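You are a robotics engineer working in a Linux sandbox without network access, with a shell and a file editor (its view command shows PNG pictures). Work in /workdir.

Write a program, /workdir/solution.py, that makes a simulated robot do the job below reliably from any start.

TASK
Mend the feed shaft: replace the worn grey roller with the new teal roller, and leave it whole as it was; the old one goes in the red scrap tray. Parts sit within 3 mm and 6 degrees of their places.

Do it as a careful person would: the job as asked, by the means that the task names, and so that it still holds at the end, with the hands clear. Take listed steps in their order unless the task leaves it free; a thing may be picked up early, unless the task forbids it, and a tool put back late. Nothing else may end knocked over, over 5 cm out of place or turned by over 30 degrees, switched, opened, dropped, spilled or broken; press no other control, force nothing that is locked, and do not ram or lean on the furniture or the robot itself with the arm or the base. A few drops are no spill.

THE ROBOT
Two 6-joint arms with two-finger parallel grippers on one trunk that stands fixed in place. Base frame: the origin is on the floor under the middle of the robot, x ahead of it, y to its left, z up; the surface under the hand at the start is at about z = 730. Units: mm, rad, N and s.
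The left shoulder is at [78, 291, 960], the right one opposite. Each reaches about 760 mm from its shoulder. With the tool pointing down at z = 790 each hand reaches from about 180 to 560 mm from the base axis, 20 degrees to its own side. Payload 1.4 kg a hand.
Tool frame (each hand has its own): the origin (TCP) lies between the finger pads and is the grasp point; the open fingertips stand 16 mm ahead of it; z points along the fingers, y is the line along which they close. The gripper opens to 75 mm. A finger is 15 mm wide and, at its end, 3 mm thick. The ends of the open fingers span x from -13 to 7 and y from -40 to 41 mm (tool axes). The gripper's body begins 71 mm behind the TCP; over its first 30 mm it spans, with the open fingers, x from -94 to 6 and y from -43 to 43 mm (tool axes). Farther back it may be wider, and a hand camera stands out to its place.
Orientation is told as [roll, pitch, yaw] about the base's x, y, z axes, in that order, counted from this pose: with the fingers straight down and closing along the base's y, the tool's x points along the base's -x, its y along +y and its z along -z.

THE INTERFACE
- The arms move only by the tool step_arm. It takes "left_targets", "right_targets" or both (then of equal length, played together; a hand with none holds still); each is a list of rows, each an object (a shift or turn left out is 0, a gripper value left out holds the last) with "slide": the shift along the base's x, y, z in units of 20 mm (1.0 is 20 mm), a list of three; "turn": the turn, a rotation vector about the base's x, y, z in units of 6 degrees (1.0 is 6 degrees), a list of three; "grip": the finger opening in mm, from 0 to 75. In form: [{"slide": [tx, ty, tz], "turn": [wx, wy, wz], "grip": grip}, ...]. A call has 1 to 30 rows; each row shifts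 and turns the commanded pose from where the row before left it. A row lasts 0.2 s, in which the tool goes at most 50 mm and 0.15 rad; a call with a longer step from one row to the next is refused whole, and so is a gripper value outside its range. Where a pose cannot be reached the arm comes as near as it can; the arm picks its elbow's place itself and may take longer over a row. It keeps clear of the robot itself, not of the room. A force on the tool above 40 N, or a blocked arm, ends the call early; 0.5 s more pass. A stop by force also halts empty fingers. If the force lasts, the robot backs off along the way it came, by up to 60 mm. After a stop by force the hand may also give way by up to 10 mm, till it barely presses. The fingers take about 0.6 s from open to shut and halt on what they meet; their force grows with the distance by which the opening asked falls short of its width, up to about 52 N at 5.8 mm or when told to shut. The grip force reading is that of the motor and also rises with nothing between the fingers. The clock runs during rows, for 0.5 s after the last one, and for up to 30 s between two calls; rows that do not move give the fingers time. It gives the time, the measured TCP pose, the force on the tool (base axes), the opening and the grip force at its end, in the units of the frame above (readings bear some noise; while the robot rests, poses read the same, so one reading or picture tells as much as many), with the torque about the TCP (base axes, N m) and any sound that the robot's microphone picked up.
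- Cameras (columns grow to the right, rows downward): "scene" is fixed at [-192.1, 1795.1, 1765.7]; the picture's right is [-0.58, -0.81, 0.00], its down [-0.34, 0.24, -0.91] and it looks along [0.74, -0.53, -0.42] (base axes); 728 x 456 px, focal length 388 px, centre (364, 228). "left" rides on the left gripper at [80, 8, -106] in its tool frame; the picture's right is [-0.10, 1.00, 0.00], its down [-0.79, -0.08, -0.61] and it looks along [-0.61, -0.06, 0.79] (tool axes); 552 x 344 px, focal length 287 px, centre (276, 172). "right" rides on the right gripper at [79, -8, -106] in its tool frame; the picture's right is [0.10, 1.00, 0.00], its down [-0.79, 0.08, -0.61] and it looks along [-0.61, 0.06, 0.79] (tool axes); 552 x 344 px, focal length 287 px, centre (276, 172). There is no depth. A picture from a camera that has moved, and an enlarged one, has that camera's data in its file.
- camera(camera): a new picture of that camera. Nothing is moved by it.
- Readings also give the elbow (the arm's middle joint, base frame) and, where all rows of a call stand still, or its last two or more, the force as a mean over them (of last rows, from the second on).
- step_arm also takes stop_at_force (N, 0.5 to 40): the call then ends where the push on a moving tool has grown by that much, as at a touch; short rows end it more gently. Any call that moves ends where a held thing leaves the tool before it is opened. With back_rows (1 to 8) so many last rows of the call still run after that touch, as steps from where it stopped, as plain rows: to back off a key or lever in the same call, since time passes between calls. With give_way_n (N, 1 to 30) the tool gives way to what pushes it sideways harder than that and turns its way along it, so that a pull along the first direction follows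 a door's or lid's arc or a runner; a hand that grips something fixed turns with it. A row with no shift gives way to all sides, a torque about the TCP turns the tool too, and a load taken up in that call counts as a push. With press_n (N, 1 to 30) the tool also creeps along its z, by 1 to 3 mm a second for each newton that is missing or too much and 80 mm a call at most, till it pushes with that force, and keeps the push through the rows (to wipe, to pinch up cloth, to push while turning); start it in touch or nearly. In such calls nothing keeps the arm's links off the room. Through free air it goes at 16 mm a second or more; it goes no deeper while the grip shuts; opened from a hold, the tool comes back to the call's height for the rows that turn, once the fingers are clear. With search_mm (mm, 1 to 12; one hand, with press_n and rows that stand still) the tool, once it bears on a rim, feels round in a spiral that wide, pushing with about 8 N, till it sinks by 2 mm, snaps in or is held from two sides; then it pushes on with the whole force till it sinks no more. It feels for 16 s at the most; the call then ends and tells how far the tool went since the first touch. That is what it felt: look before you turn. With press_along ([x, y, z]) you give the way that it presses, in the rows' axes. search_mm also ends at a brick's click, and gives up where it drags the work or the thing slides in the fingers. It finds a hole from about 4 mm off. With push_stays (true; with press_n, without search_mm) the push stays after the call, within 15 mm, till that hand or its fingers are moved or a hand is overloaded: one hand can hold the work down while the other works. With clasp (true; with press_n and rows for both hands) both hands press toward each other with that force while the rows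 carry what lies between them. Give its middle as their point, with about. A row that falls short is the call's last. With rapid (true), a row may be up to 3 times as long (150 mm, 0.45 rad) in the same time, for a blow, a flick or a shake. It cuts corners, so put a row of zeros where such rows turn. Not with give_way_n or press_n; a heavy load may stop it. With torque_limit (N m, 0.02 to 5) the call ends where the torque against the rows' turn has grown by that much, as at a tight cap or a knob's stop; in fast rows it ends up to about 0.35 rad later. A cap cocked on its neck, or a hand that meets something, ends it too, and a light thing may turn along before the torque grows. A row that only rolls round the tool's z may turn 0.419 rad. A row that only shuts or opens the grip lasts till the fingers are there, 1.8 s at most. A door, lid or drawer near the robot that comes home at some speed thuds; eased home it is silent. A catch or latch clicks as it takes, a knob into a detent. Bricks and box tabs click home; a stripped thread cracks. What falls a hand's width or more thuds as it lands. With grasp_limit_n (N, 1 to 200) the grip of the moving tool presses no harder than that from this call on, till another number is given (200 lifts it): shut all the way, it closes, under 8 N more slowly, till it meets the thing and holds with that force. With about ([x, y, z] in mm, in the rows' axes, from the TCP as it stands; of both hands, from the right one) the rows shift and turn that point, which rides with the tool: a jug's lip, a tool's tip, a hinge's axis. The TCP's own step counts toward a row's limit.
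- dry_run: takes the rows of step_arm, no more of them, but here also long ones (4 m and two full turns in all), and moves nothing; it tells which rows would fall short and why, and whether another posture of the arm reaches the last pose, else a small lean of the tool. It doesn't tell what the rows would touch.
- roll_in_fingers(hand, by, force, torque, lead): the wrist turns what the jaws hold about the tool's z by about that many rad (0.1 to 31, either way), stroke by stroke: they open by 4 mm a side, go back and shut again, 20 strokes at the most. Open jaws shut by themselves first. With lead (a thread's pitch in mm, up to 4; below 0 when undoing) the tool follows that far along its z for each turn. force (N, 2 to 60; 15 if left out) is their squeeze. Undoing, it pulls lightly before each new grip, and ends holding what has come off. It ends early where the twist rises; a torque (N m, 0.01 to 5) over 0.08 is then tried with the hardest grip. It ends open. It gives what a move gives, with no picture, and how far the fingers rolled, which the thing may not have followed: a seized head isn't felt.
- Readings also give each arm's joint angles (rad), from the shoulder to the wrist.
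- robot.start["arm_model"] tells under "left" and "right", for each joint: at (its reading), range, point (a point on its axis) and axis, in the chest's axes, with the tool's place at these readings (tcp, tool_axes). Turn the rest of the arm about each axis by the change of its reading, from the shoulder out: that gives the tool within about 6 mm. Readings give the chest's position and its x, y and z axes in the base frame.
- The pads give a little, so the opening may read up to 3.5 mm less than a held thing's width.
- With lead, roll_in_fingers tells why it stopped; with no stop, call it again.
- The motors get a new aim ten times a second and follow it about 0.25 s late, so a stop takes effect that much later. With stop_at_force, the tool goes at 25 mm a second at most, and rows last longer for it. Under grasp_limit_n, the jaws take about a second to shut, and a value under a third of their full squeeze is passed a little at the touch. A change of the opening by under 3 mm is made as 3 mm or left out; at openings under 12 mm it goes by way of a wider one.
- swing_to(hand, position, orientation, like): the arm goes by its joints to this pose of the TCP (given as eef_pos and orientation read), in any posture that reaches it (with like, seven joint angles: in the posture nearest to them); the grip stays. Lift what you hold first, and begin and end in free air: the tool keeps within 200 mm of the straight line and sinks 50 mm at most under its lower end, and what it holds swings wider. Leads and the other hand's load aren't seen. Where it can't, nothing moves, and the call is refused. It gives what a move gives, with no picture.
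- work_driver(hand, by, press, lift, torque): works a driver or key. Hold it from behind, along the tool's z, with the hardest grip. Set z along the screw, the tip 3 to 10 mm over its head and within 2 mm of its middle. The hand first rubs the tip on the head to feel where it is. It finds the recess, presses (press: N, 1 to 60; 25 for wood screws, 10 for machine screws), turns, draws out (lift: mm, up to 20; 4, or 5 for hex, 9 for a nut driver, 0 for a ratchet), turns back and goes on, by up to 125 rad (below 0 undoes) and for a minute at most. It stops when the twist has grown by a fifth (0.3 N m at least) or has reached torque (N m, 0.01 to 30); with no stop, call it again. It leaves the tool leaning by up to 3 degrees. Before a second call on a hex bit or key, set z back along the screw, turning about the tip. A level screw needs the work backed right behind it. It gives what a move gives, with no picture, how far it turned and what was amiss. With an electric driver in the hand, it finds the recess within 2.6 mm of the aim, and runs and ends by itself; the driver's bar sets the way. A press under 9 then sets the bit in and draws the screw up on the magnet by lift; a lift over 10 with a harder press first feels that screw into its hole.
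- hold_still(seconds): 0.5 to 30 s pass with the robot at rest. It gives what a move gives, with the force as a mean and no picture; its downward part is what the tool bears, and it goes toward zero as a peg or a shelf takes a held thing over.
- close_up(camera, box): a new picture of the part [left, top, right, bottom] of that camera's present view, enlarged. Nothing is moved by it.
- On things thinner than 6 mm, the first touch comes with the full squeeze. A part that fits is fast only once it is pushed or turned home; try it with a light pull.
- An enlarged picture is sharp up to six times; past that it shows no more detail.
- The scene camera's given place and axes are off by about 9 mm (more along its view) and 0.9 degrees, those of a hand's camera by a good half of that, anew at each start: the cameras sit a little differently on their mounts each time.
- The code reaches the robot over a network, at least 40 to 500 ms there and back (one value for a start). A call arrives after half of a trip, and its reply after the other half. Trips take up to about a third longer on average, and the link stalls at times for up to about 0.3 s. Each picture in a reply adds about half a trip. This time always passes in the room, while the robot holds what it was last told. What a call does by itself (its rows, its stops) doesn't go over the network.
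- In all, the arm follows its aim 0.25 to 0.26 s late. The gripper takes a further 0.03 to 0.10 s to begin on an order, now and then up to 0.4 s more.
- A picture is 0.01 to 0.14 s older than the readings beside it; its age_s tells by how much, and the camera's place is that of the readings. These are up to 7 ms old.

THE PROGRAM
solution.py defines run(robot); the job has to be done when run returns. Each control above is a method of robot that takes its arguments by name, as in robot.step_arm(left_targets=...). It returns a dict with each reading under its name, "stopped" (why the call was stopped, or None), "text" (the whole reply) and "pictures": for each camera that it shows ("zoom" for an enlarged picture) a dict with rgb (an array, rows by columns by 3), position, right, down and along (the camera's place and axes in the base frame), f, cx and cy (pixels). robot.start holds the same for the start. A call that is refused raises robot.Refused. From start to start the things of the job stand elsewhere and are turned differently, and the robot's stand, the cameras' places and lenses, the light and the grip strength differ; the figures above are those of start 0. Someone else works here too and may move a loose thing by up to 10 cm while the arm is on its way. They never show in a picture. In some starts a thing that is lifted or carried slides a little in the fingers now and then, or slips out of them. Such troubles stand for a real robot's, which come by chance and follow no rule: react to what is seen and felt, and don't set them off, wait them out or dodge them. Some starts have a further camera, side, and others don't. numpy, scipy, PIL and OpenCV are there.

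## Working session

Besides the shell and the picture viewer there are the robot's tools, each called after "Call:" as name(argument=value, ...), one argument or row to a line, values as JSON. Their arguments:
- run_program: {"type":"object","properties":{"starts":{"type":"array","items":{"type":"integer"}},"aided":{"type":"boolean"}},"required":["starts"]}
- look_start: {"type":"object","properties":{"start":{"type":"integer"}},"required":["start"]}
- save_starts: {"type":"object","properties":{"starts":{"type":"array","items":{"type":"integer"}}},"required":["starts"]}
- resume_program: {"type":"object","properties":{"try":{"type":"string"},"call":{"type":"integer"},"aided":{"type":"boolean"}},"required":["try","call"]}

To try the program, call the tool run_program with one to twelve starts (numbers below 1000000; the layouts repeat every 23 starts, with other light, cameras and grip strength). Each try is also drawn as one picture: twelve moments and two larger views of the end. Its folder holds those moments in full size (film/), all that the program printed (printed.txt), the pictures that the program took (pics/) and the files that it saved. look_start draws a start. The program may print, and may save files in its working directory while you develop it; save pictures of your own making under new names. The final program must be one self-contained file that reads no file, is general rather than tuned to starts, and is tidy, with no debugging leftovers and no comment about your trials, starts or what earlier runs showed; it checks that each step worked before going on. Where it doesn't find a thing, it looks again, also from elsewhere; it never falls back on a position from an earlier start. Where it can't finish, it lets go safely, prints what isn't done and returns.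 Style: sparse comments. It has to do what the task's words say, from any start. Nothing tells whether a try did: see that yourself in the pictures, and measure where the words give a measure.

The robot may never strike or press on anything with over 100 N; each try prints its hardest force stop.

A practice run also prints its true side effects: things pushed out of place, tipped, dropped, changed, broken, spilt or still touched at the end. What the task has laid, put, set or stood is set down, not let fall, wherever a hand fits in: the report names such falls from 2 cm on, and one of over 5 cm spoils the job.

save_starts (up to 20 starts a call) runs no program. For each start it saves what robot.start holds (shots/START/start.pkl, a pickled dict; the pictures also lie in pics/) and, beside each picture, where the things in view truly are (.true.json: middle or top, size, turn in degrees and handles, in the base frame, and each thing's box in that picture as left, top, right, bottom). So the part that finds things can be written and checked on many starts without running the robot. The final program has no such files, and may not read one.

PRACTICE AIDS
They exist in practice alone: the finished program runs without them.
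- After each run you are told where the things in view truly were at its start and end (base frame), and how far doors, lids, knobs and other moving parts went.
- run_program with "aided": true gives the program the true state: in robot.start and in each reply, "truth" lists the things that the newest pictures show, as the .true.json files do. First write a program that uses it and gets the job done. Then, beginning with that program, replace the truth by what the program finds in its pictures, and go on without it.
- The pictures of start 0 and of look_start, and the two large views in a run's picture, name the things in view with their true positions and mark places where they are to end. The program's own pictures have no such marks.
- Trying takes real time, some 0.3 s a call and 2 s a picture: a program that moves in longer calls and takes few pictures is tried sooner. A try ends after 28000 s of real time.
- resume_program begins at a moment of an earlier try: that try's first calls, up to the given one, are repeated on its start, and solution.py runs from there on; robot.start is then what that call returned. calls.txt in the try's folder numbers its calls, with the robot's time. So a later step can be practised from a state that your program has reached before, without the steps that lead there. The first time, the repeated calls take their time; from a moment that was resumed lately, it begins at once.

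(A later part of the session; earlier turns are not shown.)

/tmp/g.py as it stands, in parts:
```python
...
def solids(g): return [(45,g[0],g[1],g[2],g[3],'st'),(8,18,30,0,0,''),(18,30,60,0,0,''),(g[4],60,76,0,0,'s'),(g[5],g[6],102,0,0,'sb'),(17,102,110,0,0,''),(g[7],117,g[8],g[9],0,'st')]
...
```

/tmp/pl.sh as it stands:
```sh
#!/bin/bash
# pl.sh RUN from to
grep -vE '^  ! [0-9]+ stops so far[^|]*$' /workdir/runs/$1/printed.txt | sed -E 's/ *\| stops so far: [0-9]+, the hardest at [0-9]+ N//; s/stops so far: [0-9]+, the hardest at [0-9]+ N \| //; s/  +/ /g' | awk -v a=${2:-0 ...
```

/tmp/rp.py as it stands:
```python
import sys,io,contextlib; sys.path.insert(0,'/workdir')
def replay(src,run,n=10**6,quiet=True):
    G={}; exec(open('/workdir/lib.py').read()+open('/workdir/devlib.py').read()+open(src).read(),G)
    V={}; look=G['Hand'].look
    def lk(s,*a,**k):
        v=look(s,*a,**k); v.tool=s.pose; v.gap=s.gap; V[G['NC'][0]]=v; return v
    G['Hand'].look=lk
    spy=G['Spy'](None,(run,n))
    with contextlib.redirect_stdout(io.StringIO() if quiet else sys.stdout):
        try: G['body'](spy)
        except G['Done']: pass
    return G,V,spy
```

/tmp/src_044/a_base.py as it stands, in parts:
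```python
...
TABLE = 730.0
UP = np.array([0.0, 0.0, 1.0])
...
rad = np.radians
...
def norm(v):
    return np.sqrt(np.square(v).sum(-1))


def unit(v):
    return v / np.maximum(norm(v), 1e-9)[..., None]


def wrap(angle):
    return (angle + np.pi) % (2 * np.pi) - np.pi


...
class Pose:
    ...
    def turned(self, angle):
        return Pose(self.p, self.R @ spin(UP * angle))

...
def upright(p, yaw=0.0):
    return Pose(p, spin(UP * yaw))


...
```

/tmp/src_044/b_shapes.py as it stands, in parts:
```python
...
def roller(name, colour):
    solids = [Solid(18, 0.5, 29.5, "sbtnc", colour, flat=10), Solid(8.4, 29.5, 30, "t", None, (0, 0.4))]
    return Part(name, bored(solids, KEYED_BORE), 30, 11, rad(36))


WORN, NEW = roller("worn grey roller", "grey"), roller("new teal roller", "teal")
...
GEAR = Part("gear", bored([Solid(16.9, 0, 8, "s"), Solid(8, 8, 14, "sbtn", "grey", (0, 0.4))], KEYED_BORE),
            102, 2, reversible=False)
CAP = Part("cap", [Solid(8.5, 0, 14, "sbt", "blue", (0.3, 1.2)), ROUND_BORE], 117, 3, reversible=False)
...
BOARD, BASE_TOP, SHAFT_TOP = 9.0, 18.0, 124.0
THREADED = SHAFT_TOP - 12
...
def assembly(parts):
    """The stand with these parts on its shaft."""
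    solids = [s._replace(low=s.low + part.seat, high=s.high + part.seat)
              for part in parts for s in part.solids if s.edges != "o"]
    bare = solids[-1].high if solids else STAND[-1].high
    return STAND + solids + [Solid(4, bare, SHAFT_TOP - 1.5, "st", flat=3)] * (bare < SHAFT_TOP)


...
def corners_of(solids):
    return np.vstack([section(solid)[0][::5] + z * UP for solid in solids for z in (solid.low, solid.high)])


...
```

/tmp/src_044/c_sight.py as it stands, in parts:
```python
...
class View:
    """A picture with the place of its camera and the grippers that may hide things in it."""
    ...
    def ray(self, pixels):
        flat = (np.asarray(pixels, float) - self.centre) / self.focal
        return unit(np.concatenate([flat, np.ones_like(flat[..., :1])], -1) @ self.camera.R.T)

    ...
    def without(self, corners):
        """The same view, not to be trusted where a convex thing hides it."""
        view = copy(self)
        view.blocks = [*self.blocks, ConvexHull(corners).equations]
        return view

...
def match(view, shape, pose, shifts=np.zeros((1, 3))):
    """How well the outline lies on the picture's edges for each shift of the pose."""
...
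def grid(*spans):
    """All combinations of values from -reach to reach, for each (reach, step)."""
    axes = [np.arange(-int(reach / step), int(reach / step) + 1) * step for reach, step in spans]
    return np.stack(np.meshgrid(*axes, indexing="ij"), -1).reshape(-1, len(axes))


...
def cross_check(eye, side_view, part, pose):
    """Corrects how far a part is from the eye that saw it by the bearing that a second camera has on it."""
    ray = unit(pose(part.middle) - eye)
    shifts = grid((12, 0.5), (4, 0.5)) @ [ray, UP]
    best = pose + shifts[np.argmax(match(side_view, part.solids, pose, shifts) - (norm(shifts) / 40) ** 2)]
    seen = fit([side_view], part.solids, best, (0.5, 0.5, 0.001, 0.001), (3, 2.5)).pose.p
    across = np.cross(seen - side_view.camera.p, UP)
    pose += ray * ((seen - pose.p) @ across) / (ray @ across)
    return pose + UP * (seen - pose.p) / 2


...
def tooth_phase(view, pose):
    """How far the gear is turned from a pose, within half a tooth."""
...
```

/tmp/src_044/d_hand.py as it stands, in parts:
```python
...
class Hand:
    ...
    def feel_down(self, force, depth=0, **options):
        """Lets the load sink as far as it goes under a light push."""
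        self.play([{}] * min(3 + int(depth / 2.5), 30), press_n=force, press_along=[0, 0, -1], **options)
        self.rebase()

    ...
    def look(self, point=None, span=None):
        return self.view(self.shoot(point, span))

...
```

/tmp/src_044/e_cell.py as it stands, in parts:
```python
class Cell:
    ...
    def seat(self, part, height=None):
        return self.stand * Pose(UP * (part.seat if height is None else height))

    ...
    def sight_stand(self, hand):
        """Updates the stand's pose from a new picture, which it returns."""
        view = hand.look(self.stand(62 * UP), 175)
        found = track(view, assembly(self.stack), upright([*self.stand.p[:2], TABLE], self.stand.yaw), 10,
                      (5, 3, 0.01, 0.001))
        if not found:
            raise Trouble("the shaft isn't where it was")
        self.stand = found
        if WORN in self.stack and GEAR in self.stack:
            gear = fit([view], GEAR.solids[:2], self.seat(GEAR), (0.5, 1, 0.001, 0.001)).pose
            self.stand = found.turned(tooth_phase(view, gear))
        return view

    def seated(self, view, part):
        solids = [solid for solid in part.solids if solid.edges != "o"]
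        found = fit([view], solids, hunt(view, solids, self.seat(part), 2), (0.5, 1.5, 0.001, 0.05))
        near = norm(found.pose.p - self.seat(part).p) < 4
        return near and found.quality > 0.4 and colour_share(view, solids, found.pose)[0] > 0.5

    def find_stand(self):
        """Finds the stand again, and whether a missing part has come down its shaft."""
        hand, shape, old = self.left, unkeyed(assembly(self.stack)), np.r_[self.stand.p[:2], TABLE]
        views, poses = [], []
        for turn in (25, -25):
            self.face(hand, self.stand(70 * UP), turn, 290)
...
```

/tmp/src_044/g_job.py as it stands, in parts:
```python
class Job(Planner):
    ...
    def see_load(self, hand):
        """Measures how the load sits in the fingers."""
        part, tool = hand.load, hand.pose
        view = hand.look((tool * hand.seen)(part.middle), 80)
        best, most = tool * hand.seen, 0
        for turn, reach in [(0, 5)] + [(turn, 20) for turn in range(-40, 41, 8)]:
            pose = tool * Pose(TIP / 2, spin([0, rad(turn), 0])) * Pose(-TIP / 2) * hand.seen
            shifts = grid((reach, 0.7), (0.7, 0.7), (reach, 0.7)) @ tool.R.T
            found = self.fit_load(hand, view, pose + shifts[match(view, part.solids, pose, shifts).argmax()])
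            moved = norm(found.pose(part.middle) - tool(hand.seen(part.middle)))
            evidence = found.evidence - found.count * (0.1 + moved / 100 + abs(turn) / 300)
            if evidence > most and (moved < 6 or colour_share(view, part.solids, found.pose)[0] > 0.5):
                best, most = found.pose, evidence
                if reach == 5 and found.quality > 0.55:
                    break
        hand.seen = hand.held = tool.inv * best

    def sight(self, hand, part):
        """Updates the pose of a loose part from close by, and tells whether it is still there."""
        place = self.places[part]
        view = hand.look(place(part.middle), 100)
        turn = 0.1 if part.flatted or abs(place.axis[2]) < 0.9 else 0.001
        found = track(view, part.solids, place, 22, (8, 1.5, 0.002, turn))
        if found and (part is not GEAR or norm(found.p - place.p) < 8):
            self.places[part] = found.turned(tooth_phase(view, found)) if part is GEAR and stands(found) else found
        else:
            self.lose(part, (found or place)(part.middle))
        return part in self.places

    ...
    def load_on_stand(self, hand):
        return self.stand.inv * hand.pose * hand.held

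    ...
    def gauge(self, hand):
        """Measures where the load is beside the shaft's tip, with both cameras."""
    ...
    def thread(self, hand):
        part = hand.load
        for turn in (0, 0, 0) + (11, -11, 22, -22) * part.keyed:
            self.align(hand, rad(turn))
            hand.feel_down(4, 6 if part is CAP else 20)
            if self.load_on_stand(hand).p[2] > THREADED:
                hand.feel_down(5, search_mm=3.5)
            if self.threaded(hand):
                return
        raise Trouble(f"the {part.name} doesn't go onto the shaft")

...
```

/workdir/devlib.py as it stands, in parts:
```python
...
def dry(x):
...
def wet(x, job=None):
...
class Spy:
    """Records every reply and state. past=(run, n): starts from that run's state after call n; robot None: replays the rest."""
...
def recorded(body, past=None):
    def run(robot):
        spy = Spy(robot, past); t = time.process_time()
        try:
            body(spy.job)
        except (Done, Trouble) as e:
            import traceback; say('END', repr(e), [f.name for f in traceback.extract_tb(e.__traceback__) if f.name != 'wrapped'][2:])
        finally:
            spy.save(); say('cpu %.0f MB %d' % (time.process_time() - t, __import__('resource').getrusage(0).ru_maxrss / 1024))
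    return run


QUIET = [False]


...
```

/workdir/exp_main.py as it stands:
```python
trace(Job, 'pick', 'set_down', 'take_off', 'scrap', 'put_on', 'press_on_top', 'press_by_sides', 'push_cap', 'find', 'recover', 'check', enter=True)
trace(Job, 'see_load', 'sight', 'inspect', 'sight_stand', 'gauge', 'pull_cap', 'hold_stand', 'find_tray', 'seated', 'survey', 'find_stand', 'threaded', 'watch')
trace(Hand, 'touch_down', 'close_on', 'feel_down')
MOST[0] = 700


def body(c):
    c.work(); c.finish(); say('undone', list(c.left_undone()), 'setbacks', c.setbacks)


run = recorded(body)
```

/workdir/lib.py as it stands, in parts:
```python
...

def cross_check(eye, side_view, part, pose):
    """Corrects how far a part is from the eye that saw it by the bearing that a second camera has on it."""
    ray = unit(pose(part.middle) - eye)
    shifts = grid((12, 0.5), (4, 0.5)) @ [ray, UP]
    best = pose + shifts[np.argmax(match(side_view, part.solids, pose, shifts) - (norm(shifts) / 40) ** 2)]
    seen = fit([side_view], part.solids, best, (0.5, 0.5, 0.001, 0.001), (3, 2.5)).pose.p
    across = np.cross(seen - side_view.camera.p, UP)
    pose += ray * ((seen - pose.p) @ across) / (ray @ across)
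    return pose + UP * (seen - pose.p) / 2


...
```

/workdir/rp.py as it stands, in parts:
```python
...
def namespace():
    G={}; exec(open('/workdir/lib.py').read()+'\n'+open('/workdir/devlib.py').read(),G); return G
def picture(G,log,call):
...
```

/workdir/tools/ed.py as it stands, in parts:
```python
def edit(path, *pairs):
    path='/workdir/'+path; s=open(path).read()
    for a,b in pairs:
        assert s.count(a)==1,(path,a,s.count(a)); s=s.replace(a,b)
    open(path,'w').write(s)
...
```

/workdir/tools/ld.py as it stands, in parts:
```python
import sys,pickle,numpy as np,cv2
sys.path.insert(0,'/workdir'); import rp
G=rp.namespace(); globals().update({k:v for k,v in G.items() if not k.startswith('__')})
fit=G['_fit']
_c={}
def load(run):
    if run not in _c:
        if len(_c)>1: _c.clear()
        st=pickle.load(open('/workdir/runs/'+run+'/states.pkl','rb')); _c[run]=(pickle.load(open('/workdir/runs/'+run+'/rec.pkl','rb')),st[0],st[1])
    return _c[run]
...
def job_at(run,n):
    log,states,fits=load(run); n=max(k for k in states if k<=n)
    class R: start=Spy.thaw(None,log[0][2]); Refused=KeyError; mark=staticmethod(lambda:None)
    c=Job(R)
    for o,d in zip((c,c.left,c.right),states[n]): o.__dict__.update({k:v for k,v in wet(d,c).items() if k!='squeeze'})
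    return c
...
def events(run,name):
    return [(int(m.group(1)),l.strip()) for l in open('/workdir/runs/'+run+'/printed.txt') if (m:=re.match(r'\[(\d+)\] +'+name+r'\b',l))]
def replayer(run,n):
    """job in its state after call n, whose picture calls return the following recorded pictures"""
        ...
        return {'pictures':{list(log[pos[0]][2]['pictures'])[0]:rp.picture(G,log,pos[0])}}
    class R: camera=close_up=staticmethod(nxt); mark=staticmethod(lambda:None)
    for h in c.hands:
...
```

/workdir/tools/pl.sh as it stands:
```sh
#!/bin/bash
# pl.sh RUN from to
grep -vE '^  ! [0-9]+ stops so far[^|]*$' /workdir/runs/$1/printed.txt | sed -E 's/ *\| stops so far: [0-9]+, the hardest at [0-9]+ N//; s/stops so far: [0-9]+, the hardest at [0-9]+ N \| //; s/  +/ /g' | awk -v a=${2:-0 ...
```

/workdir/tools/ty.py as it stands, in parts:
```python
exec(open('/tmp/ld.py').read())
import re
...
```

View /workdir/v/a.png

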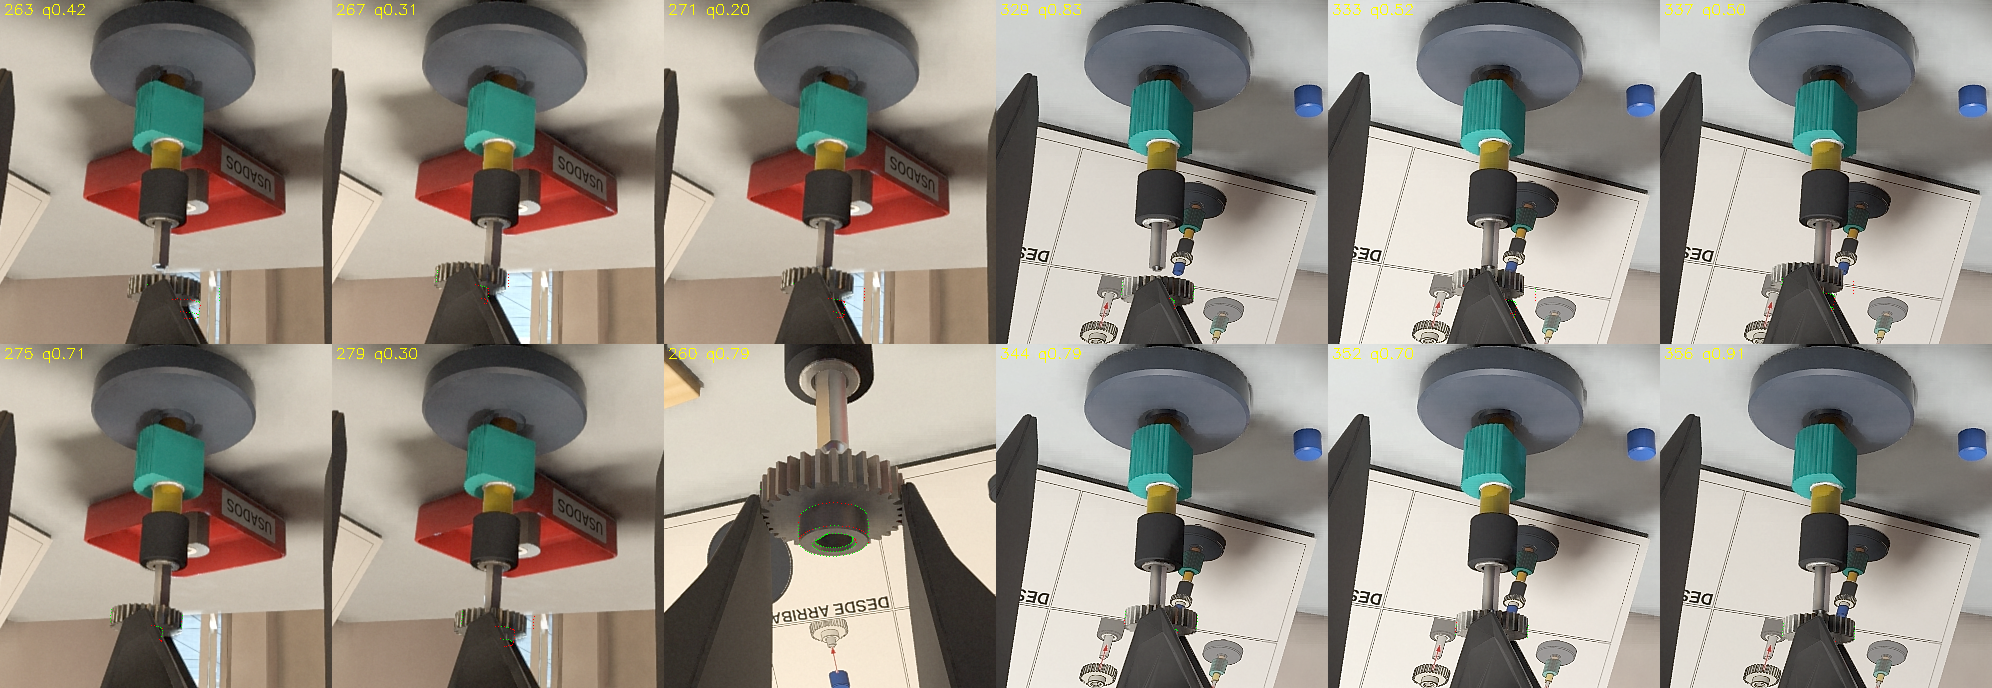

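```bash
cd /workdir; python3 rp.py runs/044_start49 398:0,-1 400:-1 c3 x0.6; cp v/a.png v/b.png; python3 rp.py runs/044_start48 308:0,-1 310:-1 c3 x0.6; python3 -c "
import cv2,numpy as np
a,b=cv2.imread('v/b.png'),cv2.imread('v/a.png'); cv2.imwrite('v/a.png',np.hstack([a,b]))"
cat > /tmp/cc.py <<'E'
"""collects all cross_check inputs -> /tmp/cc.pkl"""
exec(open('/tmp/ld.py').read())
import glob,os
out=[]
for run in sorted(os.path.basename(os.path.dirname(f)) for f in glob.glob('/workdir/runs/04[234]_*/rec.pkl')):
    log,states,fits=load(run)
    for n,l in events(run,'gauge'):
        if log[n][1].get('camera')==log[n-1][1].get('camera') or log[n-1][0]!='close_up': continue
        c=replayer(run,n-2); hand=getattr(c,log[n-1][1]['camera'])
        if not hand.load: continue
        got=[]
        def spy(eye,v,part,pose): got.append((eye,dict(rgb=v.rgb,f=v.focal,cx=v.centre[0]+.5,cy=v.centre[1]+.5),dry(v.camera),v.blocks,part.name,dry(pose),dry(c.stand))); return pose
        G['cross_check']=spy
        try: c.watched=True; c.gauge(hand)
        except Trouble: continue
        T={t['name']:t.get('centre') for t in log[n][2].get('truth',[])}
        out.append((run,n)+got[0]+(T,))
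    print(run,len(out),flush=True)
pickle.dump(out,open('/tmp/cc.pkl','wb'))
E
OMP_NUM_THREADS=1 python3 /tmp/cc.py | tail -1
```

```text
398 [453.8 -78.8 853.3] tilt [-1.4 -0.5] yaw 127 q 0.58 share 0.89
398 [454.5 -80.3 852.6] tilt [-2.6  1.8] yaw 127 q 0.59 share 0.83
400 [456.8 -86.4 844.1] tilt [-1.5 -1.1] yaw 127 q 0.48 share 0.63
308 [411.6 -48.6 851.4] tilt [-0.8  1.2] yaw -147 q 0.74 share 0.76
308 [412.2 -49.5 851. ] tilt [-2.4  3.7] yaw -147 q 0.78 share 0.68
310 [416.8 -57.6 848.9] tilt [-0.9  1. ] yaw -147 q 0.67 share 0.50
044_start51 441
```

View /workdir/v/a.png

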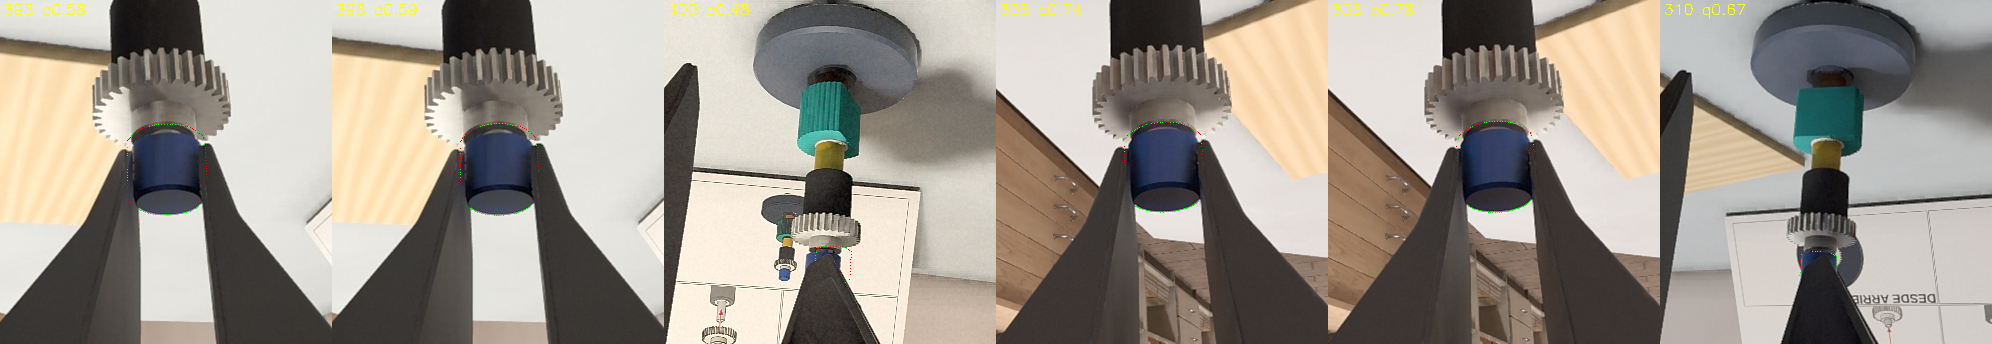

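```bash
cd /workdir; cat > /tmp/cc2.py <<'E'
exec(open('/tmp/ld.py').read())
D=pickle.load(open('/tmp/cc.pkl','rb'))
from collections import defaultdict
res=defaultdict(list)
for run,n,eye,pic,cam,blocks,name,pose,stand,T in D:
    v=View(pic,wet(cam),blocks); part=wet(('@T',name)); pose=wet(pose)
    p=cross_check(eye,v,part,pose); ray=unit(pose(part.middle)-eye); d=p.p-pose.p; along=d[:2]@ray[:2]/(ray[:2]@ray[:2])
    res[name,run[:3]+run[9:]].append('%.1f/%.1f'%(along,d[2]-along*ray[2]))
for k in sorted(res): print(k[0][:8],k[1],' '.join(res[k]))
E
python3 /tmp/cc2.py | awk '{k=$1; $1=""; if (k!=p) printf "\n%s:", k; p=k; printf "%s |", $0}' | sed -E 's/ (tea|rol) / /g' | fold -w 220
```

```text
cap: 04211 2.0/-0.3 1.8/-0.3 1.6/-1.2 | 04214 1.8/-0.2 1.5/-0.1 2.5/-0.9 | 04215 1.7/-0.3 1.8/-0.3 2.1/-1.4 | 04216 1.8/-0.2 2.7/-0.2 1.3/-1.4 | 04217 1.3/-0.5 1.9/-0.3 1.9/-1.2 | 04219 2.4/-0.2 2.3/-0.2 1.9/-1.2 | 04232
 1.6/-0.1 1.9/-0.0 1.6/-0.1 1.5/-0.0 | 0424 2.0/-0.5 2.0/-0.4 1.8/-0.4 1.4/-0.1 | 04241 1.9/-0.1 1.8/-0.1 1.5/-1.3 | 0426 1.4/0.2 1.2/0.0 1.4/0.1 1.0/-0.7 | 0427 2.4/-0.2 2.8/-0.1 1.6/-1.5 | 0428 2.2/0.4 2.7/0.7 2.1/-1.4
 | 04323 2.8/0.3 2.0/-0.2 2.3/-0.3 3.8/-1.2 | 04324 2.2/-0.2 2.1/0.1 7.6/-0.7 | 04325 1.6/0.3 1.6/0.4 11.0/-0.9 | 04326 1.9/-0.2 1.4/0.1 1.9/0.0 2.4/-1.2 | 04328 1.9/-0.2 1.9/-0.0 1.8/-1.0 | 04330 2.3/0.0 2.6/0.1 1.8/-1.
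1 | 04333 1.9/-0.1 1.6/-0.2 2.0/-1.2 | 04335 1.2/-0.1 1.7/-0.1 1.0/-1.0 | 04336 0.9/-0.2 1.5/-0.1 1.2/-1.1 | 04431 1.9/-0.1 1.8/-0.3 1.6/-0.2 0.3/-1.7 | 04437 2.8/-0.2 2.5/-0.3 2.8/-0.0 2.4/-0.1 2.2/-1.2 | 04438 2.4/-0.2
 2.1/-0.1 1.4/-0.3 | 04439 2.3/-0.3 2.2/-0.3 1.9/-1.3 | 04440 1.6/0.4 1.4/-0.1 1.6/-1.2 | 04442 2.5/-0.3 3.2/-0.1 12.5/-0.8 | 04446 2.2/-0.4 2.0/-0.2 2.0/-1.4 | 04447 1.0/0.3 1.4/-0.0 1.5/-1.1 | 04448 0.4/-0.0 0.4/0.0 10
.0/0.4 | 04449 1.9/-0.0 1.9/-0.3 9.3/-2.0 1.7/-0.2 1.5/-0.1 1.5/-0.2 12.3/-1.1 | 04450 1.7/-0.2 2.0/-0.2 1.2/-1.0 | 04451 1.7/0.1 1.7/-0.1 1.3/-1.5 |
feed: 04211 0.6/-0.0 0.4/-0.2 0.4/-0.3 | 04214 0.9/-0.3 0.8/-0.0 | 04215 0.1/-0.1 0.4/0.0 | 04216 0.0/-0.7 0.6/-0.6 | 04217 1.1/-0.4 1.3/-0.4 | 04219 1.1/-0.6 1.0/-0.4 | 04232 0.2/-0.0 0.4/-0.1 | 0424 1.3/-0.2 0.9/-0.3 1
.2/-0.3 | 04241 0.7/-0.4 0.1/-0.4 | 0426 -0.1/-0.1 -0.2/-0.1 | 0427 1.2/-0.2 0.6/-0.4 | 0428 0.8/-0.3 0.3/-0.2 | 04323 1.0/-0.2 0.9/-0.0 1.1/-0.1 1.1/-0.0 | 04324 1.2/0.1 1.5/0.2 | 04325 -0.6/0.5 -0.5/0.7 -0.3/0.6 | 0432
6 0.3/-0.1 -0.1/-0.1 | 04328 0.5/0.3 0.6/0.1 | 04330 0.9/0.0 1.3/0.0 | 04333 0.8/-0.5 0.7/-0.5 | 04335 -0.2/0.1 -0.5/-0.1 | 04336 0.2/0.1 0.4/0.1 | 04431 0.6/-0.4 0.7/-0.3 | 04437 2.2/-0.4 1.8/-0.6 | 04438 -0.1/-0.4 0.1/
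-0.5 | 04439 0.1/-0.5 -0.5/-0.5 | 04440 0.1/0.1 -0.1/-0.1 | 04442 1.2/-0.3 1.6/0.1 1.6/0.0 | 04446 1.2/-0.1 1.2/-0.2 | 04447 -0.5/-0.1 0.1/-0.4 | 04448 -0.4/0.6 -0.6/0.4 | 04449 -0.0/-0.3 0.4/-0.2 -0.2/-0.3 | 04450 1.7/-
0.3 1.4/-0.1 | 04451 -0.3/-0.3 -0.1/-0.3 |
gear: 04211 0.3/0.4 -0.2/0.2 | 04214 -0.4/-0.0 -0.3/0.6 | 04215 -1.5/-0.3 -1.4/-0.1 | 04216 -0.0/-0.1 -0.5/-0.6 | 04217 0.0/-0.1 0.4/-0.2 | 04219 0.2/0.2 -0.2/0.0 | 04232 -0.0/0.6 -0.4/1.0 | 0424 -0.1/-0.3 0.3/-0.3 | 042
41 0.0/-0.0 0.6/-0.1 | 0426 -0.7/-0.0 -0.6/0.1 | 0427 -7.0/0.4 -0.3/-0.1 -0.4/-1.0 | 0428 -0.1/0.2 -0.3/0.5 | 04323 0.1/0.5 0.5/0.5 0.9/0.1 0.6/1.0 | 04324 0.1/-0.1 0.3/-0.0 0.1/-0.1 -0.3/1.2 | 04325 0.4/0.5 0.6/1.0 0.5/
0.7 0.5/1.0 | 04326 -0.1/0.8 -0.3/0.8 -0.5/0.4 -0.1/-0.3 | 04328 0.7/-0.0 0.1/-0.0 | 04330 -0.7/-0.2 -0.9/0.8 | 04333 -0.5/0.9 -0.6/-0.4 -0.2/-0.3 -0.6/-0.2 | 04335 -0.9/-0.2 -1.2/0.9 | 04336 -0.9/0.0 -0.2/-0.0 | 04431 -
0.2/-0.0 -0.9/-0.1 | 04437 -0.7/-0.0 -0.5/-0.1 | 04438 -10.1/-1.6 -1.2/-0.1 -6.3/0.6 0.1/-0.0 -4.0/-1.7 | 04439 -0.6/0.3 -0.9/0.1 | 04440 -1.1/0.1 -0.8/-0.0 | 04442 0.6/0.3 -0.6/-0.8 | 04446 -0.0/0.2 -6.6/0.9 -6.1/0.9 -1
.2/0.1 -1.2/0.1 -1.2/1.2 -1.1/0.7 | 04447 0.6/0.0 0.4/1.0 | 04448 -0.7/0.5 -0.5/0.6 | 04449 -1.8/0.3 -2.2/-0.8 | 04450 0.2/0.2 0.5/0.1 0.2/0.0 | 04451 -0.1/-0.3 -0.5/-0.9 |
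new: teal 04211 -2.5/0.1 -2.6/0.2 | teal 04214 -1.7/0.2 -0.9/0.2 -0.6/-0.0 | teal 04215 -2.5/-0.3 -2.5/-0.1 | teal 04216 -1.5/0.1 -1.8/-0.1 | teal 04217 -0.8/-0.2 -0.0/-0.1 | teal 04219 5.1/0.3 3.5/-0.4 | teal 04232 1.2/
0.1 1.3/0.3 1.0/0.0 | teal 0424 0.2/-0.2 0.4/-0.3 | teal 04241 -1.2/0.2 -1.1/0.0 -1.6/-0.2 | teal 0426 -0.1/-0.1 -3.7/-1.5 | teal 0427 -0.5/-0.5 -0.1/-0.4 | teal 0428 0.1/-0.0 0.2/-0.2 | teal 04323 -1.3/0.5 -0.8/0.5 | te
al 04324 -1.7/0.4 -1.4/0.2 -1.3/0.4 -1.5/0.3 | teal 04325 3.8/-0.2 2.6/-0.7 | teal 04326 -1.0/-0.1 -1.9/-0.0 -0.4/0.1 -1.4/0.2 | teal 04328 -2.3/0.4 -2.1/0.5 -1.1/0.3 -2.6/0.5 -1.6/0.7 -2.1/0.6 -1.5/0.7 -2.0/0.5 | teal 0
4330 0.3/-0.2 0.2/-0.4 1.2/-0.2 -0.1/-0.1 | teal 04333 -1.0/-0.7 -1.9/-0.6 | teal 04335 -2.7/-0.3 -1.4/-0.7 -2.3/-0.4 | teal 04336 -1.5/-0.3 -1.6/-0.1 | teal 04431 -1.7/0.2 -1.1/-0.2 | teal 04437 -1.1/-0.3 -1.1/-0.5 -1.1
/-0.4 | teal 04438 -2.3/0.3 -3.0/0.1 | teal 04439 -1.6/0.1 -1.7/-0.1 | teal 04440 -1.1/0.1 -1.1/-0.1 | teal 04442 3.6/0.7 3.2/0.3 3.0/-0.5 | teal 04446 1.6/-0.9 1.2/-0.6 | teal 04447 3.5/-0.3 2.4/0.0 | teal 04448 -3.0/0.
0 -3.0/0.0 | teal 04449 -0.0/-0.2 -0.1/-0.5 -0.5/-0.5 | teal 04450 1.1/-1.2 1.0/-1.0 1.1/-1.3 0.8/-1.6 | teal 04451 -3.2/0.0 -3.7/0.0 -3.5/0.0 |
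spacer: 04211 0.1/0.2 0.0/0.2 | 04214 0.4/-0.3 0.5/-0.3 | 04215 1.3/0.0 1.3/0.1 | 04216 0.7/-0.5 1.1/-0.2 | 04217 0.2/-0.2 0.4/-0.2 | 04219 0.2/-0.4 0.2/-0.3 | 04232 -0.9/-0.0 -0.8/0.1 | 0424 1.6/-0.0 1.3/-0.1 | 04241 1.
1/-0.3 0.8/-0.2 | 0426 -0.6/0.2 -1.3/-0.2 | 0427 1.0/-0.3 0.7/-0.5 | 0428 1.2/-0.4 0.3/-0.3 | 04323 1.4/-0.2 1.3/-0.1 1.4/-0.2 2.2/0.0 1.5/-0.2 2.2/-0.1 1.9/-0.1 | 04324 0.8/0.0 0.8/0.3 0.2/-0.3 0.8/-0.0 1.1/-0.1 | 04325
 -1.7/0.8 -0.8/0.7 -0.9/0.9 -0.9/0.9 | 04326 -0.1/-0.2 -0.6/-0.2 | 04328 -0.5/-0.1 -1.0/-0.0 -1.2/0.2 -0.8/0.3 -0.4/0.3 | 04330 0.5/-0.2 0.5/-0.1 | 04333 0.5/-0.2 0.5/-0.2 | 04335 -1.5/-0.1 -1.4/-0.1 -0.6/-0.0 -1.7/-0.2 
| 04336 0.3/-0.1 0.4/0.0 | 04431 -0.2/-0.3 0.1/-0.0 0.4/-0.2 -0.3/-0.2 | 04437 1.2/-0.3 0.8/-0.3 | 04438 0.5/-0.0 0.7/0.2 | 04439 0.1/-0.3 0.1/-0.3 | 04440 0.6/-0.0 0.8/0.3 | 04442 0.2/-0.4 0.6/-0.0 | 04446 1.1/-0.3 1.4/
-0.2 | 04447 -0.5/-0.4 0.3/-0.1 | 04448 -1.0/0.4 -0.7/-0.1 | 04449 -0.2/0.0 -0.5/-0.2 | 04450 1.6/-0.5 1.4/-0.2 | 04451 0.4/-0.3 0.0/-0.3 |
```

```bash
cd /workdir; cat > /tmp/cc3.py <<'E'
exec(open('/tmp/ld.py').read())
D=pickle.load(open('/tmp/cc.pkl','rb'))
from collections import defaultdict
def cc(eye, side_view, part, pose, solids, reach, pr):
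    ray = unit(pose(part.middle) - eye)
    shifts = grid((reach, 0.5), (min(reach,4), 0.5)) @ [ray, UP]
    best = pose + shifts[np.argmax(match(side_view, solids, pose, shifts) - (norm(shifts) / pr) ** 2)]
    seen = fit([side_view], solids, best, (0.5, 0.5, 0.001, 0.001), (3, 2.5)).pose.p
    across = np.cross(seen - side_view.camera.p, UP)
    pose += ray * ((seen - pose.p) @ across) / (ray @ across)
    return pose + UP * (seen - pose.p) / 2
V={'old':lambda p:(p.solids,12,40),'body6':lambda p:([p.body],6,25),'all6':lambda p:(p.solids,6,25),'arc':lambda p:([p.body._replace(edges=p.body.edges+'b',radius=16.6 if p is GEAR else p.body.radius)],6,25)}
res=defaultdict(list)
for run,n,eye,pic,cam,blocks,name,pose,stand,T in D:
    v=View(pic,wet(cam),blocks); part=wet(('@T',name)); pose=wet(pose); ray=unit(pose(part.middle)-eye); row=[]
    if part is CAP and pose.p[2]<TABLE+124: continue
    for k,f in V.items():
        d=cc(eye,v,part,pose,*f(part)).p-pose.p; row.append(d[:2]@ray[:2]/(ray[:2]@ray[:2]))
    res[name].append((run,n,row))
for name,r in res.items():
    a=np.array([x[2] for x in r]); runs=np.array([x[0] for x in r])
    dev=np.vstack([a[runs==k]-np.median(a[runs==k],0) for k in set(runs)])
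    print(name,list(V),'mean',a.mean(0),'sd',a.std(0),'within run',dev.std(0))
    for x in r:
        if np.ptp(x[2])>1.3: print('    ',x[0],x[1],np.array(x[2]))
E
python3 /tmp/cc3.py
```

```text
new teal roller ['old', 'body6', 'all6', 'arc'] mean [-0.64 -0.64 -0.64 -0.64] sd [1.84 1.84 1.84 1.84] within run [0.44 0.44 0.44 0.44]
spacer ['old', 'body6', 'all6', 'arc'] mean [0.29 0.29 0.29 0.29] sd [0.9 0.9 0.9 0.9] within run [0.26 0.25 0.25 0.25]
feed roller ['old', 'body6', 'all6', 'arc'] mean [0.54 0.54 0.54 0.54] sd [0.66 0.66 0.66 0.66] within run [0.17 0.17 0.17 0.17]
gear ['old', 'body6', 'all6', 'arc'] mean [-0.74 -0.47 -0.51 -0.41] sd [1.8  0.98 1.17 0.63] within run [1.39 0.65 0.81 0.3 ]
     042_start7 280 [-7.    0.21  0.01 -0.11]
     044_start38 263 [-10.12  -4.08  -4.19  -1.36]
     044_start38 271 [-6.34 -5.59 -5.59 -0.54]
     044_start38 279 [-3.99 -3.96 -3.99 -0.25]
     044_start42 277 [ 0.6  -0.63  0.6  -0.98]
     044_start46 333 [-6.56 -0.42 -0.57 -0.71]
     044_start46 337 [-6.06 -0.3  -6.06 -0.78]
cap ['old', 'body6', 'all6', 'arc'] mean [1.89 1.89 1.89 1.89] sd [0.51 0.51 0.51 0.51] within run [0.19 0.19 0.19 0.19]
```

```bash
cd /workdir; awk '/take_off spacer/{f=1} /take_off grey/{f=0} f' runs/044_start47/printed.txt | sed -E 's/ +/ /g' | cut -c1-150; grep -h "^  !" runs/044_*/printed.txt | grep -vE "stopped in row|heard|since the first" | sed -E 's/ +/ /g' | cut -c1-150 | sort | uniq | head -20; grep -c "out of reach" runs/044_*/printed.txt | tr '\n' ' '; /tmp/pl.sh 044_start49 140 200 | grep -vE "gauge|sight_stand" | cut -c1-140
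```

```text
[115] take_off spacer
[118] sight_stand q [0.81] F [ 2. -0. 1.] gap 35.2
[125] close_on q [] F [-4. 2. 1.] gap 13.5
[128] set_down L <[ 497.1 -103.1 730. ] tilt [ 0. -0.] yaw -173>
[130] see_load <[ 5.1 -5.6 20. ] tilt [-18.5 21.9] z-0.87 yaw 130> q [0.79 0.79] F [-6. 5. 1.] gap 13.5
 ! 132 stopped in row 2 ( []
 ! 133 stopped in row 9 ( []
[133] touch_down 2.1 q [] F [ 5. -4. 1.] gap 13.5
[136] sight True <[ 497.5 -104.3 733. ] tilt [-0. 0.] yaw -173> q [0.84] F [ 5. -5. -0.] gap 33.5
[138] find_tray [510.08 198.98 734. ] q [] F [ 3. -1. -0.] gap 33.5
 ! 216 left hand out of reach, approached as far as the arm can: row 3 (row 3: the arm is stretched; short by 11.0 mm and 0.0 rad) 
 ! 217 left hand out of reach, approached as far as the arm can: row 1 (row 1: the arm is stretched; short by 10.0 mm and 0.0 rad) 
 ! 218 left hand out of reach, approached as far as the arm can: row 2 (row 2: the arm is stretched; short by 5.0 mm and 0.0 rad) 
 ! 219 left hand out of reach, approached as far as the arm can: row 1 (row 1: the arm is stretched; short by 12.0 mm and 0.0 rad) 
 ! 220 left hand out of reach, approached as far as the arm can: row 3 (row 3: the arm is stretched; short by 4.0 mm and 0.0 rad) 
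 ! 221 left hand out of reach, approached as far as the arm can: row 1 (row 1: the arm is stretched; short by 12.0 mm and 0.017 rad) 
 ! 222 left hand out of reach, approached as far as the arm can: row 2 (row 2: the arm is stretched; short by 4.0 mm and 0.0 rad) 
 ! 225 left hand out of reach, approached as far as the arm can: row 2 (row 2: the arm is stretched; short by 8.0 mm and 0.0 rad) 
runs/044_start31/printed.txt:0 runs/044_start37/printed.txt:0 runs/044_start38/printed.txt:0 runs/044_start39/printed.txt:0 runs/044_start40/printed.txt:0 runs/044_start42/printed.txt:0 runs/044_start46/printed.txt:0 runs/044_start47/printed.txt:8 runs/044_start48/printed.txt:0 runs/044_start49/printed.txt:0 runs/044_start50/printed.txt:0 runs/044_start51/printed.txt:0 [144] close_on q [] F [-4. 2. 1.] gap 34.8
 ! 146 stopped in row 5 ( []
[149] scrap L
[150] see_load <[ 9.9 -0.6 26.2] tilt [-33.5 0.6] z-0.81 yaw 179> q [0.77 0.75] F [ 1. -2. -1.] gap 34.8
[152] see_load <[10.6 -0.3 26.2] tilt [-33.5 0.5] z-0.81 yaw 179> q [0.66 0.65] F [0. 1. 1.] gap 34.8
 ! 154 stopped in row 19 []
[154] touch_down 0.1 q [] F [ 2. -1. -1.] gap 34.8
[158] find_tray [533.64 161.2 734. ] q [] F [ 3. -1. 1.] gap 54.8
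[158] pick R teal G(yaw -190 pitch 45)
[162] sight True <[ 424.5 -292.3 738.6] tilt [0.1 0.1] yaw -117> q [0.66] F [0. 0. 1.] gap 56.0
[168] close_on q [] F [-0. 0. 3.] gap 34.8
[170] see_load <[11.1 -1.3 20.8] tilt [-40.2 6.8] z-0.70 yaw 170> q [0.69 0.69] F [ 1. 0. -2.] gap 34.8
[170] set_down R <[ 375.8 -149.3 730. ] tilt [-0. -0.1] yaw 166>
 ! 171 heard: thud | stopped in row 10 (right hand): the held thing left the tool 
Setback: the new teal roller slipped out of the right hand
[171] recover
[181] seated False q [0.15]
[181] find_stand <[458.5 -90.7 729.6] tilt [0.1 0.2] yaw 127> [533.64 161.2 734. ] 0 q [0.96 1. 0.15]
[181] find teal
[186] inspect False [ 403.28 -251.35 749. ] q [0.41 0.54 0.46]
```

```bash
cd /workdir; cat > /tmp/sh.py <<'E'
exec(open('/tmp/ld.py').read())
import glob,os
o=[]
for run in sorted(os.path.basename(os.path.dirname(f)) for f in glob.glob('/workdir/runs/04[34]_*/rec.pkl')):
    for n,l in events(run,'sight True'):
        a,b=job_at(run,n-1),job_at(run,n)
        for p in b.places:
            if p in a.places and norm(a.places[p].p-b.places[p].p)>0: o.append((round(norm(a.places[p](p.middle)-b.places[p](p.middle)),1),run,n,p.name))
o.sort(); print(len(o),np.percentile([x[0] for x in o],[50,90,95])); print(o[-10:])
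E
python3 /tmp/sh.py; sed -i "s/,radius=16.6 if p is GEAR else p.body.radius//" /tmp/cc3.py; python3 /tmp/cc3.py | grep -A8 ^gear; cat /tmp/ed.py
```

```text
234 [1.5 4.9 6.2]
[(np.float64(6.3), '044_start50', 172, 'new teal roller'), (np.float64(6.8), '043_start36', 150, 'new teal roller'), (np.float64(7.1), '044_start31', 114, 'feed roller'), (np.float64(7.7), '043_start26', 171, 'new teal roller'), (np.float64(7.8), '043_start26', 109, 'feed roller'), (np.float64(7.8), '044_start42', 154, 'new teal roller'), (np.float64(8.4), '043_start23', 166, 'new teal roller'), (np.float64(9.3), '044_start46', 146, 'new teal roller'), (np.float64(10.8), '043_start33', 175, 'new teal roller'), (np.float64(48.6), '044_start47', 215, 'spacer')]
gear ['old', 'body6', 'all6', 'arc'] mean [-0.74 -0.47 -0.51 -0.34] sd [1.8  0.98 1.17 0.61] within run [1.39 0.65 0.81 0.27]
     042_start4 280 [-0.14 -0.04 -0.14  1.48]
     042_start7 280 [-7.    0.21  0.01  0.09]
     044_start38 263 [-10.12  -4.08  -4.19   0.23]
     044_start38 271 [-6.34 -5.59 -5.59 -0.41]
     044_start38 279 [-3.99 -3.96 -3.99 -0.27]
     044_start42 277 [ 0.6  -0.63  0.6  -0.79]
     044_start46 333 [-6.56 -0.42 -0.57 -0.43]
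     044_start46 337 [-6.06 -0.3  -6.06 -0.37]
def edit(path, *pairs):
    path='/workdir/'+path; s=open(path).read()
    for a,b in pairs:
        assert s.count(a)==1,(path,a,s.count(a)); s=s.replace(a,b)
    open(path,'w').write(s)
def between(path,a,b,new):
    path='/workdir/'+path; s=open(path).read(); i=s.index(a); j=s.index(b,i) if b else len(s); open(path,'w').write(s[:i]+new+s[j:])
```

```bash
cd /workdir; python3 - <<'E'
exec(open('/tmp/ed.py').read())
edit('src/c_sight.py',
('''    shifts = grid((12, 0.5), (4, 0.5)) @ [ray, UP]
    best = pose + shifts[np.argmax(match(side_view, part.solids, pose, shifts) - (norm(shifts) / 40) ** 2)]
    seen = fit([side_view], part.solids, best, (0.5, 0.5, 0.001, 0.001), (3, 2.5)).pose.p
''','''    shifts, body = grid((7, 0.5), (4, 0.5)) @ [ray, UP], [part.body._replace(edges=part.body.edges + "b")]
    best = pose + shifts[np.argmax(match(side_view, body, pose, shifts) - (norm(shifts) / 25) ** 2)]
    seen = fit([side_view], body, best, (0.5, 0.5, 0.001, 0.001), (3, 2.5)).pose.p
'''))
edit('src/e_cell.py',
('''        if WORN in self.stack and GEAR in self.stack:
            gear = fit([view], GEAR.solids[:2], self.seat(GEAR), (0.5, 1, 0.001, 0.001)).pose
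            self.stand = found.turned(tooth_phase(view, gear))
        return view
''','''        if WORN in self.stack and GEAR in self.stack:
            self.stand = found.turned(self.stand_turn(view))
        return view

    def flat_turn(self, view, roller):
        """How far a roller on the shaft is turned from the stand."""
        fits = [fit([view], [roller.body], self.seat(roller).turned(turn), (0.7, 1, 0.001, 0.2))
                for turn in rad([-8, 0, 8])]
        return wrap(max(fits, key=lambda found: found.evidence).pose.yaw - self.stand.yaw)

    def stand_turn(self, view):
        """How far the stand has turned: roughly by the worn roller's flat, finely by the gear's teeth."""
        rough = 0.6 * self.flat_turn(view, WORN)
        gear = fit([view], GEAR.solids[:2], self.seat(GEAR).turned(rough), (0.5, 1, 0.001, 0.001)).pose
        return rough + tooth_phase(view, gear)
'''))
edit('src/g_job.py',
('''        view = hand.look((tool * hand.seen)(part.middle), 80)
''','''        view = hand.look((tool * hand.seen)(part.middle), 80)
        view = view.without(self.stand(corners_of(assembly(self.stack))) + 2 * UP)
'''),
('''        if found and (part is not GEAR or norm(found.p - place.p) < 8):
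''','''        if found and norm(found.p - place.p) < (8 if part is GEAR else 15):
'''),
('''            hand.feel_down(4, 6 if part is CAP else 20)
            if self.load_on_stand(hand).p[2] > THREADED:
                hand.feel_down(5, search_mm=3.5)
''','''            for force, search in ((4, {}), (7, {}), (5, {"search_mm": 3.5})):
                if self.load_on_stand(hand).p[2] > max(THREADED, part.seat + 3.5):
                    hand.feel_down(force, 0 if search else min(SHAFT_TOP - part.seat, 20), **search)
'''))
edit('devlib.py',
('''        spy = Spy(robot, past); t = time.process_time()
''','''        import sys
        spy = Spy(robot, past); t = time.process_time(); old = sys.stdout
        if robot is not None: sys.stdout = open('log.txt', 'w', buffering=1)
'''),
('''ru_maxrss / 1024))
''','''ru_maxrss / 1024))
            if sys.stdout is not old:
                sys.stdout.close(); sys.stdout = old; print(*[l[:110] for l in open('log.txt').read().split('\\n') if 'Setback' in l or 'undone' in l or 'END' in l][-5:], sep='\\n')
'''))
E
./build.sh devlib.py exp_main.py
cat > /tmp/st.py <<'E'
exec(open('/tmp/ld.py').read())
import glob,os
for run in sorted(os.path.basename(os.path.dirname(f)) for f in glob.glob('/workdir/runs/04[34]_*/rec.pkl')):
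    o=[]; yaw=None; g=events(run,'take_off feed')[0][0]
    for n,l in events(run,'sight_stand'):
        if n>g: break
        c=replayer(run,n-1)
        if yaw is not None: c.stand=upright(c.stand.p,yaw)
        else: o.append('survey %.1f'%np.degrees(c.stand.yaw))
        v=c.sight_stand(c.left); yaw=c.stand.yaw
        o.append('%.1f(old %.1f, roller %+.1f)'%(np.degrees(yaw),np.degrees(job_at(run,n).stand.yaw),np.degrees(c.flat_turn(v,WORN))))
    o2=[]
    for n,l in events(run,'see_load')[-1:]:
        c=replayer(run,n-1); a=c.left.seen; c.see_load(c.left); o2.append('cap moved %.1f (old %.1f)'%(norm(c.left.seen.p-a.p),norm(job_at(run,n).left.seen.p-a.p)))
    print(run,*o,*o2)
E
python3 /tmp/st.py
```

```text
043_start23 survey 140.7 141.4(old 139.9, roller -1.3) 141.3(old 139.8, roller -0.5) 142.7(old 141.2, roller -1.5) cap moved 2.1 (old 1.7)
043_start24 survey -169.8 -171.9(old -173.4, roller +1.6) -171.9(old -173.4, roller +1.2) -170.5(old -173.4, roller +1.0) cap moved 5.3 (old 5.3)
043_start25 survey -140.9 -141.2(old -142.7, roller +0.9) -141.3(old -142.8, roller +0.7) -138.4(old -139.8, roller +1.0) cap moved 4.5 (old 9.6)
043_start26 survey 125.1 125.7(old 124.2, roller -0.8) 125.5(old 124.0, roller +0.1) 125.0(old 124.0, roller -0.3) cap moved 0.9 (old 1.0)
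043_start28 survey 168.6 169.1(old 168.6, roller +0.3) 167.8(old 166.3, roller +1.5) 167.8(old 166.3, roller -0.1) cap moved 0.2 (old 0.2)
043_start30 survey -177.0 -177.7(old -179.2, roller +1.6) -177.8(old -179.3, roller +1.7) -177.0(old -178.5, roller +1.4) cap moved 0.7 (old 0.6)
043_start33 survey 135.9 137.2(old 135.7, roller -1.9) 136.9(old 135.4, roller -1.4) 137.5(old 136.0, roller -1.8) cap moved 0.3 (old 0.5)
043_start35 survey 146.5 146.4(old 144.9, roller -1.5) 146.4(old 144.9, roller +1.8) 146.7(old 145.1, roller -1.7) cap moved 1.7 (old 0.3)
043_start36 survey -100.2 -101.8(old -103.3, roller +0.3) -101.9(old -103.4, roller +1.6) -101.7(old -103.2, roller +1.3) cap moved 5.4 (old 0.4)
044_start31 survey 131.2 132.6(old 132.6, roller -1.3) 132.5(old 132.5, roller -0.9) 132.3(old 132.3, roller -1.1) cap moved 0.2 (old 0.2)
044_start37 survey 177.0 178.4(old 177.0, roller +1.0) 179.0(old 177.0, roller +0.4) 178.9(old 177.0, roller -0.3) cap moved 0.5 (old 0.5)
044_start38 survey -144.6 -146.3(old -146.3, roller +1.1) -146.4(old -146.4, roller +1.2) -146.0(old -145.9, roller +1.2) cap moved 2.0 (old 0.8)
044_start39 survey -172.5 -173.6(old -173.6, roller +1.1) -173.8(old -173.8, roller +0.7) -173.6(old -173.6, roller +1.5) cap moved 0.4 (old 0.3)
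044_start40 survey 163.3 163.3(old 163.2, roller +1.7) 163.1(old 163.1, roller +1.5) 163.7(old 163.1, roller -0.2) cap moved 0.7 (old 0.4)
044_start42 survey 114.9 115.6(old 115.6, roller -1.4) 115.8(old 115.8, roller -1.3) 116.6(old 116.6, roller -1.9) cap moved 10.1 (old 10.1)
044_start46 survey 140.7 141.1(old 141.2, roller -1.4) 141.0(old 141.0, roller -0.6) 141.4(old 141.4, roller -1.1) cap moved 0.8 (old 0.8)
044_start47 survey -169.8 -171.6(old -171.6, roller +1.7) -171.5(old -171.4, roller +1.2) -170.1(old -171.4, roller +0.9) cap moved 0.6 (old 0.6)
044_start48 survey -140.9 -142.1(old -142.1, roller +1.0) -142.0(old -142.0, roller +0.8) -136.2(old -147.4, roller +1.3) cap moved 2.4 (old 8.9)
044_start49 survey 125.0 125.9(old 125.9, roller -0.7) 125.9(old 125.8, roller +1.3) 127.2(old 127.2, roller +2.0) cap moved 2.0 (old 11.9)
044_start50 survey 170.8 171.3(old 171.3, roller +1.7) 171.3(old 171.3, roller +1.4) 174.7(old 174.7, roller +1.8) cap moved 1.5 (old 0.6)
044_start51 survey 168.3 168.3(old 168.3, roller -2.1) 168.2(old 168.3, roller +1.6) 168.7(old 168.7, roller +1.8) cap moved 0.3 (old 0.4)
```

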